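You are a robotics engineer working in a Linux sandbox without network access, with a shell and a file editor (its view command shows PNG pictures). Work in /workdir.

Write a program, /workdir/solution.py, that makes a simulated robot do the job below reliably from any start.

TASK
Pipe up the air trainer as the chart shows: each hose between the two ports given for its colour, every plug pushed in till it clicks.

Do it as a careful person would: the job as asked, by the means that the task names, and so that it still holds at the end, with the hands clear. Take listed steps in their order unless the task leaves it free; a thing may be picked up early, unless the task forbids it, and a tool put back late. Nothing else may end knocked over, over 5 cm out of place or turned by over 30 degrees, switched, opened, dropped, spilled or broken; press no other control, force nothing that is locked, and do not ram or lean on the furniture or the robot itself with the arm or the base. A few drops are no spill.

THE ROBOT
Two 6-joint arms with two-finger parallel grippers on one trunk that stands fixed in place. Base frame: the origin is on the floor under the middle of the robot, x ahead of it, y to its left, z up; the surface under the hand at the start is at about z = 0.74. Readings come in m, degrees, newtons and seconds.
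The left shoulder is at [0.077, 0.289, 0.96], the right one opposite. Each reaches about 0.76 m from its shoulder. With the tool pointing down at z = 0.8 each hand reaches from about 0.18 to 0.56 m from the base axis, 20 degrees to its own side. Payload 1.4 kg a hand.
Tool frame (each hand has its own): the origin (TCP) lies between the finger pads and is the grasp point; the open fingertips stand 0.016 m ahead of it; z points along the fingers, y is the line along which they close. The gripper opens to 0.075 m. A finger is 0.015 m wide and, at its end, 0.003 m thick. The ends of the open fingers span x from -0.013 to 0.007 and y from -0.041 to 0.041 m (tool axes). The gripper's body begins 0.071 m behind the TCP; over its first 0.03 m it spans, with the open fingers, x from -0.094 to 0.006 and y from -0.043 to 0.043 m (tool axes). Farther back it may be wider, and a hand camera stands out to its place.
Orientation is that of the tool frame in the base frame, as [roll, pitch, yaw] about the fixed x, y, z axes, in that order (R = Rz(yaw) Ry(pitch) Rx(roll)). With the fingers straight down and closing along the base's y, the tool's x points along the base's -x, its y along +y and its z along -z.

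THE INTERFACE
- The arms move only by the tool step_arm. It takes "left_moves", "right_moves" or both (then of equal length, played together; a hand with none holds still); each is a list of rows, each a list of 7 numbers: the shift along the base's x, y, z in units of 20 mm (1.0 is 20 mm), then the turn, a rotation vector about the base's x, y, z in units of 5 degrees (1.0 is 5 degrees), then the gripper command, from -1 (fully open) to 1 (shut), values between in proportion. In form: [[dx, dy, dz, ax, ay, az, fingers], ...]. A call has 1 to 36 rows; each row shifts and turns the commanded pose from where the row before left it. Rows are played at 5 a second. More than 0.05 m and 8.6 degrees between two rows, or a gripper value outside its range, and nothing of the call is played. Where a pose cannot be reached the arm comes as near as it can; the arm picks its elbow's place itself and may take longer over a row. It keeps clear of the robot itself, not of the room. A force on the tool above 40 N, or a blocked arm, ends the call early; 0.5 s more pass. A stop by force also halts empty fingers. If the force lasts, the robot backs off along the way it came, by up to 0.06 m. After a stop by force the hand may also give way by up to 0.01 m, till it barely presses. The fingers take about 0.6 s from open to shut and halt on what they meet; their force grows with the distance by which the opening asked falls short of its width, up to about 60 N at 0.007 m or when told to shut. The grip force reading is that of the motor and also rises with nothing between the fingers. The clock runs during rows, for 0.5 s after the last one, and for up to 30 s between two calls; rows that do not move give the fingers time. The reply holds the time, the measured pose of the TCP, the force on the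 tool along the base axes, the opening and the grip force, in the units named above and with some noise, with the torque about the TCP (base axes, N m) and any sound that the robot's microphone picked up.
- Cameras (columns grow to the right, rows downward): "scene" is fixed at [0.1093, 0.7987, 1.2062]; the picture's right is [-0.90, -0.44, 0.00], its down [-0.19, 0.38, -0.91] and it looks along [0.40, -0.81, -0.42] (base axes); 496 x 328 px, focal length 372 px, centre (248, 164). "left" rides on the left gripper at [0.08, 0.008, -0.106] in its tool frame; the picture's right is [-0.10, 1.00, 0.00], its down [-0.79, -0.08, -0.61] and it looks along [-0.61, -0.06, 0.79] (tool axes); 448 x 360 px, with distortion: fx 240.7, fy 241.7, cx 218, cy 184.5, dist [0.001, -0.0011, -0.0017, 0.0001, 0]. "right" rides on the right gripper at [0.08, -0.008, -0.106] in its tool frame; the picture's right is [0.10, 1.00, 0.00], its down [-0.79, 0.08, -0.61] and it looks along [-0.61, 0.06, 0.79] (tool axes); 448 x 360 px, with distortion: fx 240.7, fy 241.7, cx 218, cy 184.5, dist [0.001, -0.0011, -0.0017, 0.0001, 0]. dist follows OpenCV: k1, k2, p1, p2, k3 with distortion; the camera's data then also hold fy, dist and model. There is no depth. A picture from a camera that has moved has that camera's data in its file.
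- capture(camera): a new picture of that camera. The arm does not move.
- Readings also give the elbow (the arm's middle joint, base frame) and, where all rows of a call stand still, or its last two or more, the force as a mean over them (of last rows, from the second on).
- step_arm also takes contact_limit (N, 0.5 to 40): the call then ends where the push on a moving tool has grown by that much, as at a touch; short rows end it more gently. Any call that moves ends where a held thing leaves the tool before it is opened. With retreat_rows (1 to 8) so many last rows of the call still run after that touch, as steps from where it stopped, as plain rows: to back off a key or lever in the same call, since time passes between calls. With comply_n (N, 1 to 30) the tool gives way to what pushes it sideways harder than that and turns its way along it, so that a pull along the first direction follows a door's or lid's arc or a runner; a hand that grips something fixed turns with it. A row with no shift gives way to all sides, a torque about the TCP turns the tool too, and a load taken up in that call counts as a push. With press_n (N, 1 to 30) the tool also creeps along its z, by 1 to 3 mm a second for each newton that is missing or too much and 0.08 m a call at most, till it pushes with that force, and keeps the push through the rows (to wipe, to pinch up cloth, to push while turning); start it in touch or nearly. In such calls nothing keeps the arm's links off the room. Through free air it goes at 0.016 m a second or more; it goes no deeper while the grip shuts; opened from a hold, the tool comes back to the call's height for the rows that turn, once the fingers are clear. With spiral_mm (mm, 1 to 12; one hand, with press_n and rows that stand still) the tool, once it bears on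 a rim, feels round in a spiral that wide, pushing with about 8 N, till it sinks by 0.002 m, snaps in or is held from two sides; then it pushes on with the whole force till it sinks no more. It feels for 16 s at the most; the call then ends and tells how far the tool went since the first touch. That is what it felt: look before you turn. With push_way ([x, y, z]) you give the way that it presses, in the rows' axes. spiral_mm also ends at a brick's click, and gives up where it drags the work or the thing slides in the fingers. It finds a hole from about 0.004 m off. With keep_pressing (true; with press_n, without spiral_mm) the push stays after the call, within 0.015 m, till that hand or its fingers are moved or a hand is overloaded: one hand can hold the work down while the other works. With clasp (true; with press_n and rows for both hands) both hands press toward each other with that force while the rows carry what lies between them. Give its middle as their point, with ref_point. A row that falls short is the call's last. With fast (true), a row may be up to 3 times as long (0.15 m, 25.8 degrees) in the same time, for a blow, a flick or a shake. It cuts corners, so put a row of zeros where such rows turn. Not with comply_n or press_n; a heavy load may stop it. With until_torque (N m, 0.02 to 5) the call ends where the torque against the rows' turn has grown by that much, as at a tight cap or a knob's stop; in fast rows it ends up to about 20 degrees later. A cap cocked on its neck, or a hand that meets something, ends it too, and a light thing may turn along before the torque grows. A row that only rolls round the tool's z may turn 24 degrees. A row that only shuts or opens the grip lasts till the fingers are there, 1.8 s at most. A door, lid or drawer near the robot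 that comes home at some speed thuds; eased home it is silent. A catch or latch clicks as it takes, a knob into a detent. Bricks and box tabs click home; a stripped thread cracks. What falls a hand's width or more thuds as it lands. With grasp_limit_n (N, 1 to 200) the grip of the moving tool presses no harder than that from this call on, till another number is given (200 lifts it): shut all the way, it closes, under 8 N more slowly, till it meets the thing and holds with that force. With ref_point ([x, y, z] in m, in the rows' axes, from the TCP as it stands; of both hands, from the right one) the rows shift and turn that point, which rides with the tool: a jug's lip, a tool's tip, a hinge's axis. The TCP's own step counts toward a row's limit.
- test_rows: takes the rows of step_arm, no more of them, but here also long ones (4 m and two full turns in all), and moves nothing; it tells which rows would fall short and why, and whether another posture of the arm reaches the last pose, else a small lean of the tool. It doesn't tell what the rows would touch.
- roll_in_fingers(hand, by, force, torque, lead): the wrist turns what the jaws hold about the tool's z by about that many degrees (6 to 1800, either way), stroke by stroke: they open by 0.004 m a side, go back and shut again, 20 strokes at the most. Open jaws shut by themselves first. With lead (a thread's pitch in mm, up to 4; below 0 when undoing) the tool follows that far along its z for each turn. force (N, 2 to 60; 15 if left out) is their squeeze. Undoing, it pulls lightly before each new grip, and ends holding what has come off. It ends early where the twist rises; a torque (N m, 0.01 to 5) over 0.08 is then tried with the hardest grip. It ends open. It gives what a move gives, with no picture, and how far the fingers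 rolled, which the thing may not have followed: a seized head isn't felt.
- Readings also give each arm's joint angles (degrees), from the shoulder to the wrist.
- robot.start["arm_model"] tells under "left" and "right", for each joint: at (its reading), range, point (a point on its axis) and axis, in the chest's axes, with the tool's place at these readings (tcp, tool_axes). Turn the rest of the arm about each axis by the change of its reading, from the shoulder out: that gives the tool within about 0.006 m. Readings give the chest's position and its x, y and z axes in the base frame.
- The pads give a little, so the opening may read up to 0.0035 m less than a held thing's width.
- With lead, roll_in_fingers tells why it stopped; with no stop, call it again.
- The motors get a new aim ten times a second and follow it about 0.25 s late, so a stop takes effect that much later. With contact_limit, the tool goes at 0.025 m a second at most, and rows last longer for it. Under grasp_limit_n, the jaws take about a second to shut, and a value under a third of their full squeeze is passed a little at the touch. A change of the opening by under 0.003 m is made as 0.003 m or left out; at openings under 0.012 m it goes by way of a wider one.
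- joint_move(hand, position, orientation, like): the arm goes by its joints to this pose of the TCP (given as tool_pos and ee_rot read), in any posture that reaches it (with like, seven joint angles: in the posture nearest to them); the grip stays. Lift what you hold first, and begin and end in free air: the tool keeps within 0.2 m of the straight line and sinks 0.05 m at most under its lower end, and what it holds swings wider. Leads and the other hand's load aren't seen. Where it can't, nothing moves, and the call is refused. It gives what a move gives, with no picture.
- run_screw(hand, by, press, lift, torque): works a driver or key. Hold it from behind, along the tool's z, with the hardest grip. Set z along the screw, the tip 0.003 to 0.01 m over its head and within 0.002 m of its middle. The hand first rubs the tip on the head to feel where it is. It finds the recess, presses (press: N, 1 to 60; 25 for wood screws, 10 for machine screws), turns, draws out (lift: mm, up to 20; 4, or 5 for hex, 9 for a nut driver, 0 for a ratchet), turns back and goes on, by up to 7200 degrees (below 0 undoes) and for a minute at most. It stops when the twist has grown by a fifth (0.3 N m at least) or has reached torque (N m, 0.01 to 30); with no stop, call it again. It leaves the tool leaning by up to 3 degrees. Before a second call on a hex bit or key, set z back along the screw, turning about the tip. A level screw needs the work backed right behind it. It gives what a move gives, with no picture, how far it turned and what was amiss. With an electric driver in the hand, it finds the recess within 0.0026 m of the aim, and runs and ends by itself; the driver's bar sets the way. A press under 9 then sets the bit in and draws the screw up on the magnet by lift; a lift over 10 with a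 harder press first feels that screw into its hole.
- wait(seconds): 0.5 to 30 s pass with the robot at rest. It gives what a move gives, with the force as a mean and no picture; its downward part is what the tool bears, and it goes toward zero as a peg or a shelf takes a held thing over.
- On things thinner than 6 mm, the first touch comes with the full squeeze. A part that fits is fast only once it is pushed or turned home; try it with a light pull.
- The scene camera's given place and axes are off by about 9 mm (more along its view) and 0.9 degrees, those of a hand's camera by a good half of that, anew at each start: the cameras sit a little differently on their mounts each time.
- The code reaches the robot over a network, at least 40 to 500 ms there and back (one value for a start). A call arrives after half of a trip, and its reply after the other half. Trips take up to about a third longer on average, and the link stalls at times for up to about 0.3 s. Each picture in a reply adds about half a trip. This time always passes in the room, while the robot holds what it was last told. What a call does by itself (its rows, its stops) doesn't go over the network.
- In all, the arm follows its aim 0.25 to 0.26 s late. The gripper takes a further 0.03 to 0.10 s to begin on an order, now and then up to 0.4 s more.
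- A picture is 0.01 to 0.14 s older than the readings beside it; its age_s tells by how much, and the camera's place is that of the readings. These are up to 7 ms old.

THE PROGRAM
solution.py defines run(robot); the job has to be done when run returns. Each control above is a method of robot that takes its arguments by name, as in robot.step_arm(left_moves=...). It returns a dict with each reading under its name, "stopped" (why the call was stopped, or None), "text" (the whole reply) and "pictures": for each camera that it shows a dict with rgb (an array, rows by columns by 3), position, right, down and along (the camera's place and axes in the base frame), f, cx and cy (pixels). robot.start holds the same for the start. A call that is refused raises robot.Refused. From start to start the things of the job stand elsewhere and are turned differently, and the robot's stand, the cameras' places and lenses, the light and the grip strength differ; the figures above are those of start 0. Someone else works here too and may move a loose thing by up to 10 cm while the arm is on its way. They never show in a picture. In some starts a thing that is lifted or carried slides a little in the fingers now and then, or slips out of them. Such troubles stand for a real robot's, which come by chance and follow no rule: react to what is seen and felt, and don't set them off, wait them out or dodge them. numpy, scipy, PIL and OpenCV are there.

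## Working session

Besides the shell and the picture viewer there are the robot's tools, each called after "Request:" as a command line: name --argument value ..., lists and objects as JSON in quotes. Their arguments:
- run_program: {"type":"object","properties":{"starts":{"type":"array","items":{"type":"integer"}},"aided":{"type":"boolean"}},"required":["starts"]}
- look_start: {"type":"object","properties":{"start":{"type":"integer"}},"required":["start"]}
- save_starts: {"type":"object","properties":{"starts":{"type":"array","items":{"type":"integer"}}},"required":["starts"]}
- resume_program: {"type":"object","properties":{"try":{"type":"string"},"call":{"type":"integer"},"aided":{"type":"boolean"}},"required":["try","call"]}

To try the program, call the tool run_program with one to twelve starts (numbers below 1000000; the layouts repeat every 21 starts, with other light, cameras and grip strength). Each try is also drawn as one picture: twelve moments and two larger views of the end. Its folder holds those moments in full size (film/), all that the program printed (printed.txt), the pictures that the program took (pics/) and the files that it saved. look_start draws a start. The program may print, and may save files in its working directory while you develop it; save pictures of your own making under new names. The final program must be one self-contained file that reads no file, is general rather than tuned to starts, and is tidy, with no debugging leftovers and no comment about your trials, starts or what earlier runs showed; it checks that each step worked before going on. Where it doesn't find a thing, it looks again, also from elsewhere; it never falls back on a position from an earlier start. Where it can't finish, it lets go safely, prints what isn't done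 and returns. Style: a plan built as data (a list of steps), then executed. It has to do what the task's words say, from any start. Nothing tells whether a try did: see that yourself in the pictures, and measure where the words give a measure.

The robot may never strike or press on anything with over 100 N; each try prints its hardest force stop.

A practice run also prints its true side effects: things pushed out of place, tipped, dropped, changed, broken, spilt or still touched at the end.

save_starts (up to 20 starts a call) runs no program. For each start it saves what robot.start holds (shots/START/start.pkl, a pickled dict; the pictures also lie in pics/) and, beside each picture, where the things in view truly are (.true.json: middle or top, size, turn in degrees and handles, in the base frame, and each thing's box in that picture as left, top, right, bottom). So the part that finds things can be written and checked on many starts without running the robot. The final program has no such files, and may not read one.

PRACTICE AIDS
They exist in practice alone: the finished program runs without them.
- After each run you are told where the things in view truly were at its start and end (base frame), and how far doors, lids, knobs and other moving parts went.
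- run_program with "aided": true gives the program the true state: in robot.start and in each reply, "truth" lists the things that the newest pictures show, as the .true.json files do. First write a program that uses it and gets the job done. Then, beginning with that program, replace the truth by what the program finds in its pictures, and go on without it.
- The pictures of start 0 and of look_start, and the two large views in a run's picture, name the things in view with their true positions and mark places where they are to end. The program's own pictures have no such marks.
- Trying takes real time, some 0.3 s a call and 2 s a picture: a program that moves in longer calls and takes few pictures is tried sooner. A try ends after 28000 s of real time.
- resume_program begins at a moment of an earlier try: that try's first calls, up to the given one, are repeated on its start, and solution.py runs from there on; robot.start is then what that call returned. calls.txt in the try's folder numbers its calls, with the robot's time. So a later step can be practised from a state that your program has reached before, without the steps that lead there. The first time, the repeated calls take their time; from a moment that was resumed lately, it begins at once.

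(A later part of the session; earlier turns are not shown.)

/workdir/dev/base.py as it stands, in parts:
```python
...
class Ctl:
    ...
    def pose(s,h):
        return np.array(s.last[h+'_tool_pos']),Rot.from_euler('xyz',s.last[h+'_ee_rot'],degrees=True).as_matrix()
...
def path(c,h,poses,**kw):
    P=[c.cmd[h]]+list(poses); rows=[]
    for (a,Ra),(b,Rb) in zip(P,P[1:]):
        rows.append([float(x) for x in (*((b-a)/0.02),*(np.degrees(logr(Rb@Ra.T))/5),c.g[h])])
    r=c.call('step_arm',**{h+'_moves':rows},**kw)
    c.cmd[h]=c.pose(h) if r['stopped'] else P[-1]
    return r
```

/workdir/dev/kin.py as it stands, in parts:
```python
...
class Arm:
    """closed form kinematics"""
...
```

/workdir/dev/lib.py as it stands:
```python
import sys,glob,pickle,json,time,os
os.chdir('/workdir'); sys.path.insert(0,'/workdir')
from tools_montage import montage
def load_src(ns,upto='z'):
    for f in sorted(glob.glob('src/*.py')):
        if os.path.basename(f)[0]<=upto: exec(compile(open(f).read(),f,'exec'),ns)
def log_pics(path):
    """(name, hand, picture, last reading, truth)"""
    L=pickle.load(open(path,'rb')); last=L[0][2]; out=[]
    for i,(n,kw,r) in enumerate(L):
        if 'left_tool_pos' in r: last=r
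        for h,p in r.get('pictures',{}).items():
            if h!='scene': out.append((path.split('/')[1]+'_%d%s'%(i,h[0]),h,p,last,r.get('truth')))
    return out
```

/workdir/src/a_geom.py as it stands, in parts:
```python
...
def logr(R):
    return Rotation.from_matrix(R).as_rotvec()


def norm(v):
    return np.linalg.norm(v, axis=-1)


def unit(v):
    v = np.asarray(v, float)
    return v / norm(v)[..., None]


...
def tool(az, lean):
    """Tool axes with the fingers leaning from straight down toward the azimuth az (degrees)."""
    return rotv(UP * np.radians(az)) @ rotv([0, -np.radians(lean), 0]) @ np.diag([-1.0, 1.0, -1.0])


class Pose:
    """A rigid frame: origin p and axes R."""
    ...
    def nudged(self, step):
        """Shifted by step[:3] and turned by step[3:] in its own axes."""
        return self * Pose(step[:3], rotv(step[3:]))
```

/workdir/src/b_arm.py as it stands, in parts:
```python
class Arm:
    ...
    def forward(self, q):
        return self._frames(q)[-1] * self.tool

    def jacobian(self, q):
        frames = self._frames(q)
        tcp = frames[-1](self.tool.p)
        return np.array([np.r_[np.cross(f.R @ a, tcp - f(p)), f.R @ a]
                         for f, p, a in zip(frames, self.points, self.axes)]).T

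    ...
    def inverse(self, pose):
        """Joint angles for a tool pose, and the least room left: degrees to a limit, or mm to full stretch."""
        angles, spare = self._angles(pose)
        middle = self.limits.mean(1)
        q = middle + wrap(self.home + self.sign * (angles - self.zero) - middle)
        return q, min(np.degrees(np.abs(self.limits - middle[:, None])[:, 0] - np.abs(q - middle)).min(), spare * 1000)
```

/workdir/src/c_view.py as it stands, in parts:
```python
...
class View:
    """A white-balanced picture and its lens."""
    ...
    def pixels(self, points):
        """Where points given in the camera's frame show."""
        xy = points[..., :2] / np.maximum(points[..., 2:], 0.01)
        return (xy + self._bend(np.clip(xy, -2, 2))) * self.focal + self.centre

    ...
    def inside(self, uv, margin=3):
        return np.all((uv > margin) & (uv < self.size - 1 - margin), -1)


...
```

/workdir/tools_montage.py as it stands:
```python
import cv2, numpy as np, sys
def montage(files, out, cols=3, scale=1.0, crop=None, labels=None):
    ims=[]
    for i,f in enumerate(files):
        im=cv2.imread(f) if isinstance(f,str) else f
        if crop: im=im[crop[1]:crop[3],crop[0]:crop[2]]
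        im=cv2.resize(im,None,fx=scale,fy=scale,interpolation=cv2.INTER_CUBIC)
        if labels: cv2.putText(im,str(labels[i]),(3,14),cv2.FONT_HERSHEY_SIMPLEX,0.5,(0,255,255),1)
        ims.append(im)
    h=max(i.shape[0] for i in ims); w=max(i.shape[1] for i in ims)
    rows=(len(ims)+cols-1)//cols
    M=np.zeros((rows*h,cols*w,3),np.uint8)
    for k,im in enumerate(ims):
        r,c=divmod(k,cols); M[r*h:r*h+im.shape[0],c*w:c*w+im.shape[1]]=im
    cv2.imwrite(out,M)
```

```bash
cd /workdir; cat > dev/t_cal.py <<'E'
from lib import *
load_src(globals(),'d')
from scipy.optimize import least_squares
R=[r for r in pickle.load(open('tmp/board.pkl','rb')) if r[7]>250 and r[6]>0.8]
runs=sorted(set('_'.join(r[0].split('_')[:2]) for r in R))
data=[]
def rd(last,h): return Pose(last[h+'_tool_pos'],Rotation.from_euler('xyz',last[h+'_ee_rot'],degrees=True).as_matrix())
for k,run in enumerate(runs):
    S=pickle.load(open('runs/%s/log.pkl'%run,'rb'))[0][2]
    y0=[t for t in S['truth'] if 'button' in t['name']][0]['centre'][1]-0.04
    for h in ('left','right'):
        A=Arm(S,h); M=rd(S,h).inv()*View(S['pictures'][h]).pose; ob=[]
        for r in R:
            if r[0].startswith(run+'_') and r[1]==h:
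                q=A.inverse(View(r[2]).pose*M.inv())[0]; J=A.jacobian(q); T=A.forward(q)
                ob.append((r[0],q,Pose(*r[5])+[0.53,y0,0.74],J.T@np.r_[0,0,-1,np.cross(T.R@[-0.03,0,-0.09],[0,0,-1])]))
        if ob: data.append((run+h,A,M,ob))
sig=np.r_[np.radians([0.7,0.7,0.7,2,2,2]),[0.004]*3,np.radians([0.4]*3)]
def res1(x,g,A,M,ob):
    out=[]
    for n,q,c,tau in ob:
        d=c.inv()*(A.forward(q+x[:6]+g*tau)*M).nudged(x[6:]); out.append(np.r_[d.p,logr(d.R)])
    return np.array(out)
W=np.r_[[0.0015]*3,[0.006]*3]
def fit(g,show=False):
    allr=[]
    for name,A,M,ob in data:
        s=least_squares(lambda x:np.r_[(res1(x,g,A,M,ob)/W).ravel(),x/sig],np.zeros(12),x_scale=0.01)
        r=res1(s.x,g,A,M,ob); allr.append(s.fun)
        if show: print(name,len(ob),np.degrees(s.x[:6]).round(1),(s.x[6:9]*1e3).round(1),np.degrees(s.x[9:]).round(1),'rms',(r[:,:3].std(0)*1e3).round(1),np.degrees(r[:,3:].std(0)).round(2))
    return np.concatenate(allr)
print((fit(np.zeros(6),True)**2).sum())
s=least_squares(lambda g:fit(np.r_[0,g[0],g[1],g[2],g[3],0]),np.zeros(4),diff_step=None,x_scale=0.05,max_nfev=3,jac=lambda g:np.array([(fit(np.r_[0,g+e*0.01,0])-fit(np.r_[0,g,0]))/0.01 for e in np.eye(4)]).T)
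print(s.x); print((fit(np.r_[0,s.x,0],True)**2).sum())
E
cd dev; python3 t_cal.py
```

```text
004_start0left 7 [ 0.3  0.2  0.3 -1.2  1.5  2.3] [-0.2 -3.8 -3.3] [-0.  -0.1 -0.2] rms [1.  0.9 1.4] [0.47 0.12 0.28]
004_start0right 3 [ 0.2 -0.3  1.2 -2.1 -0.9  1.2] [ 2.4  1.1 -0.8] [-0.   0.3  0.2] rms [0.5 2.2 1.8] [0.7  0.16 0.18]
011_start0left 2 [ 0.   0.   0.2 -1.   0.8  1.8] [-1.2 -1.9 -2.1] [-0.1  0.1 -0. ] rms [0.2 0.1 0.4] [0.   0.01 0.  ]
011_start0right 3 [ 0.6 -0.6  0.2 -0.6 -0.1  1. ] [ 6.5  1.  -2.7] [-0.2 -0.  -0.1] rms [0.2 0.  0.2] [0.01 0.03 0.02]
012_start1left 3 [ 0.3 -0.4  0.5 -1.  -0.1 -1.5] [-2.9 -2.8 -3. ] [-0.1 -0.1  0.1] rms [1.4 1.4 0.2] [0.11 0.07 0.18]
012_start1right 4 [ 0.   0.4 -0.5  1.4  1.6  0.2] [ 6.1  5.  -8.7] [-0.3  0.  -0.1] rms [1.1 1.7 0.6] [0.19 0.16 0.15]
012_start13left 4 [-0.5  0.4 -0.1  1.  -0.3 -0.5] [-1.5 -3.7  1. ] [-0.3  0.2  0.2] rms [1.1 1.6 0.5] [0.24 0.1  0.31]
012_start13right 4 [-0.1  1.8 -1.9  4.5  2.2 -3.9] [3.2 5.1 3.8] [ 0.5  0.1 -0.3] rms [3.3 3.9 1.1] [0.36 0.3  0.24]
012_start19left 3 [-0.1 -0.2  0.1  0.4 -0.8 -0.9] [-2.6  2.2 -7.5] [-0.1 -0.1  0. ] rms [0.3 0.7 0.5] [0.04 0.15 0.15]
012_start19right 5 [-0.1 -0.3  0.4 -0.5 -0.1  0.3] [ 1.6 -0.3  3.9] [-0.1  0.1  0.1] rms [1.1 0.6 0.3] [0.33 0.15 0.22]
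012_start3left 4 [ 0.3 -1.5  1.5 -2.9  1.4  1.8] [  0.3  -5.8 -11.9] [-0.5  0.3  0.1] rms [4.2 3.  0.8] [0.17 0.12 0.19]
012_start3right 4 [-1.  -1.1  1.7 -2.8 -3.2  1.8] [-2.6 -3.  -7. ] [-0.2  0.2  0.3] rms [2.2 3.1 1. ] [0.18 0.13 0.4 ]
012_start4left 3 [-0.  -2.7  2.1 -4.7  0.2  1.2] [ -5.1 -10.2 -10.8] [-0.7  0.   0.1] rms [5.  5.6 0.7] [0.01 0.16 0.3 ]
012_start4right 4 [-0.3  0.4 -0.5  2.3  0.4 -2.1] [ 4.7  6.  -2.5] [ 0.2  0.1 -0.2] rms [1.8 1.9 0.2] [0.38 0.07 0.18]
012_start9left 3 [ 0.  -1.5  1.2 -2.5  0.6  0.7] [-3.8 -3.8 -7.2] [-0.4  0.   0.1] rms [3.3 3.1 0.5] [0.05 0.19 0.19]
012_start9right 4 [-0.6  0.2 -0.3  0.8 -0.7 -1.8] [-1.6  1.7  0.4] [ 0.1  0.1 -0. ] rms [1.  0.9 0.4] [0.32 0.12 0.14]
576.0875694442318
[-0.00451585  0.02251165  0.07240929  0.10224823]
004_start0left 7 [ 0.3  0.2 -0.1 -1.1  1.1  2.3] [ 0.1 -4.4 -2.4] [ 0.   0.1 -0. ] rms [1.  1.1 1.4] [0.32 0.11 0.29]
004_start0right 3 [ 0.2 -0.4  0.9 -1.9 -1.   1.2] [2.2 0.5 0.6] [0.  0.2 0.1] rms [0.5 2.2 1.5] [0.4  0.16 0.19]
011_start0left 2 [ 0.  -0.  -0.  -1.6  0.8  1.8] [-1.2 -2.1 -1.5] [-0.1  0.1 -0. ] rms [0.2 0.2 0.2] [0.   0.01 0.  ]
011_start0right 3 [ 0.6 -0.6  0.1 -1.1 -0.2  1. ] [ 6.   1.2 -2.1] [-0.2 -0.  -0.1] rms [0.2 0.  0.2] [0.01 0.03 0.02]
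012_start1left 3 [ 0.3 -0.5  0.1 -1.1 -0.2 -1.5] [-2.6 -3.2 -2.3] [-0.1 -0.   0.1] rms [1.3 1.5 0.4] [0.12 0.06 0.21]
012_start1right 4 [ 0.   0.4 -0.9  1.2  1.5  0.2] [ 6.   4.4 -8.2] [-0.2  0.  -0.1] rms [1.  1.9 0.8] [0.33 0.14 0.16]
012_start13left 4 [-0.5  0.3 -0.5  1.  -0.3 -0.6] [-1.5 -4.2  1.7] [-0.3  0.1  0.1] rms [1.2 1.5 0.5] [0.14 0.13 0.32]
012_start13right 4 [-0.1  1.7 -2.3  4.4  2.2 -3.9] [3.1 4.5 4.4] [ 0.5  0.  -0.3] rms [3.3 3.9 1.2] [0.19 0.27 0.24]
012_start19left 3 [-0.1 -0.2 -0.2  0.3 -0.9 -0.9] [-2.3  1.8 -6.8] [-0.1 -0.   0.1] rms [0.5 0.8 0.5] [0.15 0.13 0.18]
012_start19right 5 [-0.1 -0.3 -0.  -0.5 -0.3  0.3] [ 1.3 -0.9  4.6] [-0.1 -0.  -0. ] rms [1.  0.6 0.4] [0.16 0.17 0.24]
012_start3left 4 [ 0.3 -1.6  1.  -2.9  1.4  1.8] [  0.2  -6.3 -11.2] [-0.5  0.3  0.1] rms [4.1 3.  0.6] [0.16 0.13 0.23]
012_start3right 4 [-1.  -1.2  1.3 -2.8 -3.4  1.8] [-2.9 -3.4 -6.4] [-0.2  0.1  0.2] rms [2.1 3.2 0.7] [0.18 0.16 0.43]
012_start4left 3 [-0.  -2.8  1.8 -4.7  0.1  1.2] [ -4.9 -10.7 -10.2] [-0.6  0.1  0.1] rms [4.9 5.6 0.9] [0.18 0.15 0.34]
012_start4right 4 [-0.3  0.3 -0.9  2.2  0.4 -2.1] [ 4.6  5.3 -1.9] [ 0.2  0.  -0.2] rms [1.8 1.9 0.4] [0.2  0.05 0.19]
012_start9left 3 [ 0.  -1.6  0.9 -2.6  0.5  0.7] [-3.5 -4.2 -6.5] [-0.4  0.1  0.1] rms [3.2 3.1 0.6] [0.13 0.17 0.22]
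012_start9right 4 [-0.6  0.2 -0.7  0.7 -0.7 -1.8] [-1.7  1.   1. ] [ 0.1  0.  -0. ] rms [1.  0.9 0.6] [0.15 0.1  0.14]
543.2111719624877
```

```bash
cd /workdir; python3 - <<'E'
s=open('dev/t_cal.py').read()
s=s[:s.index('sig=np.r_')]+'''
def res1(x,g,A,M,ob):
    out=[]
    for n,q,c,tau in ob:
        d=c.inv()*(A.forward(q+x[:6]+g*tau).nudged(x[6:12])*M+x[12:15]); out.append(np.r_[d.p,logr(d.R)])
    return np.array(out)
W=np.r_[[0.0015]*3,[0.006]*3]
def fit(g,sig,show=False):
    allr=[]
    for name,A,M,ob in data:
        if len(ob)<3 or name[:3]=='011': continue
        s=least_squares(lambda x:np.r_[(res1(x,g,A,M,ob)/W).ravel(),x/sig],np.zeros(15),x_scale=0.01)
        r=res1(s.x,g,A,M,ob); allr.append(s.fun)
        if show: print(name,len(ob),np.degrees(s.x[:6]).round(1),(s.x[6:9]*1e3).round(1),np.degrees(s.x[9:12]).round(1),(s.x[12:]*1e3).round(1),'rms',(r[:,:3].std(0)*1e3).round(1),np.degrees(r[:,3:].std(0)).round(2))
    return np.concatenate(allr)
for j,w in ((0.01,1e-5),(0.01,0.003),(0.5,1e-5),(0.5,0.003)):
    sig=np.r_[np.radians([j]*3+[2*j]*3),[0.005]*3,np.radians([2.5]*3),[w]*3]
    print(j,w,(fit(np.zeros(6),sig,j==0.5 and w<1e-4)**2).sum(),(fit(np.r_[0,0,0.02,0.07,0.1,0],sig)**2).sum())
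'''
open('dev/t_cal2.py','w').write(s)
E
cd dev; python3 t_cal2.py
```

```text
0.01 1e-05 751.5350966160504 748.1163814336442
0.01 0.003 522.1881525383135 517.0392036960941
004_start0left 7 [ 0.2  0.2  0.2 -0.8  1.5  0.4] [ 4.  -2.5  0. ] [ 0.4 -0.3 -2. ] [-0.  0.  0.] rms [1.  0.9 1.4] [0.47 0.1  0.29]
004_start0right 3 [ 0.2 -0.   0.7 -1.1  0.6  0.4] [-1.5  8.2 -1.5] [-2.  -0.4  0.8] [-0. -0. -0.] rms [0.5 2.3 2. ] [0.57 0.23 0.2 ]
012_start1left 3 [ 0.1 -0.2  0.1 -0.4  0.1 -0.2] [ 2.9 -3.1 -0.5] [ 0.2 -0.7  1.7] [-0.  0.  0.] rms [1.5 1.5 0.2] [0.12 0.05 0.2 ]
012_start1right 4 [-0.1  0.4 -0.4  1.1  0.7  0.1] [  1.8   4.6 -10.7] [ 0.8 -0.1 -0.1] [0. 0. 0.] rms [1.  1.8 0.8] [0.27 0.17 0.14]
012_start13left 4 [-0.4  0.4 -0.   1.2 -0.3 -0.1] [0.7 0.3 2.6] [-0.3 -0.7  0.5] [ 0. -0. -0.] rms [1.2 1.6 0.4] [0.23 0.06 0.27]
012_start13right 4 [-0.2  1.2 -1.1  2.4  0.7 -0.6] [ 1.  -1.5  0.4] [ 1.5  2.5 -3.6] [ 0.  0. -0.] rms [2.9 4.4 1.6] [0.35 0.35 0.47]
012_start19left 3 [-0.1 -0.   0.   0.3 -0.4 -0.1] [ 3.2 -2.9 -8. ] [ 0.5 -0.2  0.9] [-0.  0.  0.] rms [0.2 0.6 0.3] [0.02 0.16 0.16]
012_start19right 5 [-0.1 -0.2  0.3 -0.2  0.1  0.1] [-3.   3.   3.2] [-0.4 -0.4  0.1] [-0. -0.  0.] rms [1.1 0.7 0.4] [0.31 0.12 0.23]
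012_start3left 4 [ 0.1 -0.8  0.7 -1.4  0.6  0.2] [ 8.1  2.1 -6.9] [-1.3 -1.8 -1.4] [-0.  0.  0.] rms [4.2 3.6 1. ] [0.16 0.13 0.28]
012_start3right 4 [-0.8 -0.7  0.9 -1.7 -1.3  0.3] [ 5.   2.8 -3.7] [-2.2 -1.   1.6] [-0. -0. -0.] rms [2.2 3.1 1.3] [0.35 0.08 0.6 ]
012_start4left 3 [-0.5 -1.5  0.7 -1.6  0.3  0.2] [ 6.9 -6.9 -3.3] [-0.2 -3.5 -0.2] [-0.  0.  0.] rms [5.  6.4 0.6] [0.14 0.27 0.64]
012_start4right 4 [-0.3  0.2 -0.2  1.2 -0.2 -0.2] [ 1.4  2.7 -6. ] [ 0.6  1.3 -2.1] [0. 0. 0.] rms [1.7 2.  0.4] [0.37 0.08 0.18]
012_start9left 3 [-0.3 -0.8  0.4 -0.9  0.4  0.1] [ 3.5 -4.2 -4.3] [-0.4 -1.9 -0.1] [-0.  0.  0.] rms [3.3 3.5 0.6] [0.15 0.23 0.35]
012_start9right 4 [-0.5  0.1 -0.2  0.4 -0.2 -0.3] [-0.6 -1.9 -0.6] [-0.4  0.4 -1.4] [0. 0. 0.] rms [1.1 1.  0.5] [0.33 0.12 0.11]
0.5 1e-05 555.7754129437964 532.1073609421212
0.5 0.003 333.3318365454678 313.67203409381693
```

```bash
cd /workdir; python3 - <<'E'
s=open('dev/t_cal2.py').read()
s=s[:s.index('for j,w in')]+'''
for j in ([1,3,3,3,3,3],[3,6,6,6,6,6]):
    sig=np.r_[np.radians(j),[0.004]*3,np.radians([.4]*3),[1e-5]*3]
    print(j,(fit(np.zeros(6),sig,j[0]==3)**2).sum(),(fit(np.r_[0,0,0.02,0.07,0.1,0],sig)**2).sum())
'''
open('dev/t_cal2.py','w').write(s)
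E
cd dev; python3 t_cal2.py
```

```text
[1, 3, 3, 3, 3, 3] 410.5619608807956 386.0591601733381
004_start0left 7 [ 0.4  0.2  0.4 -1.3  1.5  2.5] [ 4.8  0.5 -0.4] [ 0.2  0.  -0. ] [-0.  0.  0.] rms [0.9 0.9 1.4] [0.47 0.11 0.3 ]
004_start0right 3 [ 0.2 -1.9  3.2 -2.9 -1.   1.3] [-3.6  3.2  2.1] [-0.2  0.3 -0. ] [-0.  0.  0.] rms [0.3 1.3 0.8] [0.72 0.14 0.18]
012_start1left 3 [ 0.5 -1.   1.3 -1.4  0.  -1.4] [ 2.8 -0.9 -0.2] [ 0. -0.  0.] [-0.  0.  0.] rms [1.3 1.3 0.4] [0.1  0.09 0.21]
012_start1right 4 [ 0.   0.7 -0.9  1.5  1.5  0.1] [  2.3   6.1 -10.8] [ 0.1 -0.3 -0. ] [-0.  0.  0.] rms [1.2 1.4 0.6] [0.2  0.16 0.15]
012_start13left 4 [-0.7  0.6 -0.4  1.2 -0.4 -0.8] [ 2.2 -2.1  2.5] [-0.3 -0.4  0. ] [ 0. -0. -0.] rms [0.9 1.4 0.8] [0.22 0.07 0.3 ]
012_start13right 4 [-0.3  2.7 -3.2  5.2  2.1 -4.3] [-3.2  5.7 -1.3] [ 0.2  0.2 -0.1] [ 0.  0. -0.] rms [3.1 3.3 0.9] [0.35 0.33 0.29]
012_start19left 3 [-0.2 -0.3  0.2  0.4 -0.9 -1. ] [ 2.6 -2.5 -7. ] [-0.  -0.1  0. ] [0. 0. 0.] rms [0.4 0.9 0.5] [0.05 0.14 0.14]
012_start19right 5 [-0.1 -0.4  0.6 -0.6 -0.1  0.3] [-2.5  2.   3.2] [-0.1 -0.1 -0. ] [-0. -0.  0.] rms [1.1 0.5 0.3] [0.33 0.16 0.22]
012_start3left 4 [ 0.9 -2.7  3.  -3.7  1.8  2.3] [ 7.8  5.5 -5.6] [ 0.  -0.3 -0.1] [-0.  0.  0.] rms [4.1 2.2 0.7] [0.24 0.23 0.3 ]
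012_start3right 4 [-1.  -2.1  2.9 -3.4 -3.4  1.9] [ 3.5 -3.2 -3.2] [-0.2  0.   0. ] [-0. -0.  0.] rms [2.  3.1 0.2] [0.18 0.16 0.35]
012_start4left 3 [ 0.7 -5.6  5.8 -6.3  0.6  1.9] [7.  3.  1.1] [ 0.1 -0.1 -0. ] [-0.  0.  0.] rms [4.3 4.2 1.8] [0.07 0.19 0.39]
012_start4right 4 [-0.4  0.6 -0.8  2.5  0.3 -2.4] [-1.7  5.8 -5.7] [ 0.2  0.2 -0.1] [0. 0. 0.] rms [1.7 1.8 0.2] [0.37 0.09 0.19]
012_start9left 3 [ 0.5 -3.2  3.4 -3.5  0.9  1.1] [ 3.   1.2 -1.6] [ 0. -0. -0.] [-0.  0.  0.] rms [2.9 2.4 1. ] [0.05 0.2  0.24]
012_start9right 4 [-0.8  0.4 -0.6  0.9 -0.8 -1.9] [-1.1 -0.3 -0.9] [-0.   0.1 -0. ] [0. 0. 0.] rms [0.9 0.8 0.4] [0.31 0.14 0.17]
[3, 6, 6, 6, 6, 6] 378.578355661055 355.6702713764252
```

```bash
cd /workdir; python3 - <<'E'
s=open('dev/t_cal2.py').read()
s=s[:s.index('for j in (')].replace("'rms',","'home',((A.forward(A.home+s.x[:6]).p+s.x[12:]-A.tool.p)*1e3).round(1),'rms',")+'''
for j in ([.01,.01,.01,3,3,3],[.5,.5,.5,3,3,3],[2,2,2,3,3,3]):
    sig=np.r_[np.radians(j),[0.004]*3,np.radians([.4]*3),[.03]*3]
    print(j,(fit(np.zeros(6),sig,j[0]==.5)**2).sum(),(fit(np.r_[0,0,0.02,0.07,0.1,0],sig)**2).sum(),(fit(np.r_[0,0,0.0,0.07,0.0,0],sig)**2).sum())
'''
open('dev/t_cal2.py','w').write(s)
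E
cd dev; python3 t_cal2.py
```

```text
[0.01, 0.01, 0.01, 3, 3, 3] 203.87138326231738 176.59664613498143 181.86764928431688
004_start0left 7 [ 0.1  0.4  0.1 -1.2  1.4  2.2] [ 3.1  1.6 -1.4] [ 0.3 -0.  -0.1] [-3.3 -2.6 -0.9] home [ 2.5 -3.6 -4.5] rms [1.3 0.5 1.2] [0.47 0.14 0.22]
004_start0right 3 [-0.1  0.2  0.3 -2.  -1.   1. ] [-3.4  2.3 -3.2] [-0.2  0.2 -0. ] [-7.4  1.  -1.8] home [-2.1  7.4 -4.8] rms [0.9 0.4 1. ] [0.71 0.08 0.07]
012_start1left 3 [ 0.2  0.1 -0.1 -1.1 -0.1 -1.7] [ 1.3 -1.4 -0.7] [0. 0. 0.] [-6.3 -0.5 -0.8] home [-1.6 -1.4 -1.6] rms [0.4 0.8 0.1] [0.11 0.06 0.14]
012_start1right 4 [0.1 0.5 0.2 0.6 1.5 0.1] [ 4.2  5.5 -8.5] [ 0.1 -0.3 -0. ] [2.  0.9 6.3] home [ 2.7 -4.   2.3] rms [1.1 1.6 0.4] [0.2  0.16 0.16]
012_start13left 4 [-0.4 -0.  -0.1  1.4 -0.2 -0.5] [2.3 0.9 0.1] [-0.2 -0.4  0. ] [ 2.4 -1.9 -4.4] home [-2.8 -4.1 -3.1] rms [0.4 1.3 0.3] [0.25 0.1  0.3 ]
012_start13right 4 [ 0.2  0.1  0.2  4.5  2.4 -3.8] [ 1.   2.7 -2.4] [ 0.1  0.1 -0.1] [16.3  4.8 -0.7] home [  5.7 -15.9   0.5] rms [1.3 0.7 0.4] [0.38 0.25 0.24]
012_start19left 3 [-0.1 -0.   0.1  0.2 -0.9 -0.9] [ 3.6 -3.  -6.4] [-0.  -0.1  0. ] [-0.2  1.   2. ] home [-2.1 -0.   2.1] rms [0.3 0.8 0.5] [0.05 0.15 0.16]
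012_start19right 5 [-0.1  0.   0.1 -0.5 -0.1  0.2] [-2.9  2.1  3.4] [-0.1 -0.1 -0. ] [-2.  -0.4  0.4] home [-0.5  0.3 -0.2] rms [1.  0.5 0.4] [0.33 0.16 0.22]
012_start3left 4 [ 0.1 -0.1 -0.2 -3.   1.3  1.7] [ 3.9 -1.  -4.2] [-0.2 -0.3 -0. ] [-15.3   3.4   0.5] home [-5.  11.3  0.4] rms [0.7 0.8 0.6] [0.16 0.12 0.14]
012_start3right 4 [-0.7  0.1 -0.1 -2.8 -3.4  2.2] [ 2.4  0.7 -1.4] [-0.1  0.2  0. ] [-11.1  -9.1  -0.1] home [-0.8  1.7 -0.8] rms [0.6 0.6 0.3] [0.18 0.13 0.39]
012_start4left 3 [-0.2 -0.3 -0.3 -5.3 -0.   1.1] [ 4.4  0.2 -1.1] [-0.  -0.2 -0. ] [-25.4   0.3  -0.2] home [ -4.6 -11.6  -0.3] rms [0.3 0.6 0.3] [0.03 0.14 0.19]
012_start4right 4 [-0.2 -0.1  0.4  2.   0.5 -2.2] [ 0.7  3.3 -6.3] [ 0.1  0.1 -0.1] [5.5 3.4 2. ] home [-2.  -5.5  2. ] rms [1.  0.8 0.5] [0.38 0.07 0.19]
012_start9left 3 [-0.  -0.1 -0.1 -3.   0.5  0.7] [ 1.8 -1.2 -2.1] [-0.1 -0.1 -0. ] [-14.8   1.1   1.4] home [-2.4 -3.9  0.2] rms [0.2 0.6 0.1] [0.05 0.18 0.14]
012_start9right 4 [-0.4 -0.   0.2  0.6 -0.6 -1.6] [ 0.4 -0.7 -0.2] [-0.  0. -0.] [ 3.8 -0.9  2.1] home [ 1.2 -3.8  2.1] rms [0.8 0.5 0.6] [0.32 0.1  0.12]
[0.5, 0.5, 0.5, 3, 3, 3] 184.31496941604811 157.38307141601473 161.4246166539179
[2, 2, 2, 3, 3, 3] 164.47450600583483 136.87731114551354 141.174695597657
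```

```bash
cd /workdir; python3 - <<'E'
import pickle,numpy as np,sys
sys.path.insert(0,'dev')
from lib import *
load_src(globals(),'d')
from tools_montage import *
# colours of sleeves in white-balanced pictures
cols={}
for f in sorted(glob.glob('runs/012*/log.pkl'))+['runs/004_start0/log.pkl']:
    for n,h,p,last,tr in log_pics(f):
        if not n.endswith(('_2l','_3r','_5l')): continue
        v=View(p); s=n+' '
        for c in ('blue','green','red','yellow'):
            for t in tr or []:
                if t['name']==c+' hose plug':
                    u=v.pixels(v.pose.inv()(np.array(t['centre'])))
                    if v.inside(u,20) and u[1]<170:
                        x,y=u.round().astype(int); P=v.rgb[max(0,y-30):y+30,max(0,x-25):x+25].reshape(-1,3)
                        ref=dict(blue=[-1,-.2,1.2],green=[-1,1.2,-.2],red=[2,-1,-1],yellow=[1,.7,-1.7])[c]
                        ch=P-P.mean(1,keepdims=True); sc=ch@unit(ref)-1.5*norm(ch-np.outer(ch@unit(ref),unit(ref)))
                        k=np.argsort(-sc)[:60]; m=np.median(P[k],0); s+=' %s %s'%(c,m.round().astype(int)); cols.setdefault(c,[]).append(m); break
        print(s)
for c,m in cols.items():
    m=np.array(m); ch=m-m.mean(1,keepdims=True); print(c,m.mean(0).round(),np.degrees(np.arctan2(ch@[0,.707,-.707],ch@[.816,-.408,-.408])).round(),norm(ch).round())
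E
```

```text
012_start1_2l  blue [ 32  84 169] green [ 42 136  60]
012_start1_3r  red [178  54  47] yellow [203 172  37]
012_start1_5l 
012_start13_2l  blue [ 38  90 173] green [ 49 140  75]
012_start13_3r  red [174  50  43] yellow [229 194  56]
012_start13_5l 
012_start19_2l  blue [ 28  79 160] green [ 38 126  56]
012_start19_3r  red [185  60  50] yellow [209 175  30]
012_start19_5l 
012_start3_2l  blue [ 39  93 178] green [ 45 131  72]
012_start3_3r  red [192  41  35] yellow [231 194  44]
012_start3_5l  green [ 24 138  62]
012_start4_2l  green [ 26 128  58]
012_start4_3r  red [152  33  28] yellow [178 149  16]
012_start4_5l 
012_start9_2l  blue [ 27  73 149] green [ 28 117  48]
012_start9_3r  red [151  41  32] yellow [185 157  35]
012_start9_5l 
blue [ 33.  84. 166.] [-142. -142. -142. -143. -142.] [98. 96. 94. 99. 87.]
green [ 36. 131.  62.] [130. 136. 132. 138. 139. 138. 132.] [70. 66. 66. 62. 82. 74. 66.]
red [172.  47.  39.] [3. 3. 4. 2. 2. 4.] [105. 104. 107. 126.  99.  94.]
yellow [206. 173.  37.] [50. 49. 50. 49. 50. 50.] [125. 129. 134. 140. 122. 113.]
```

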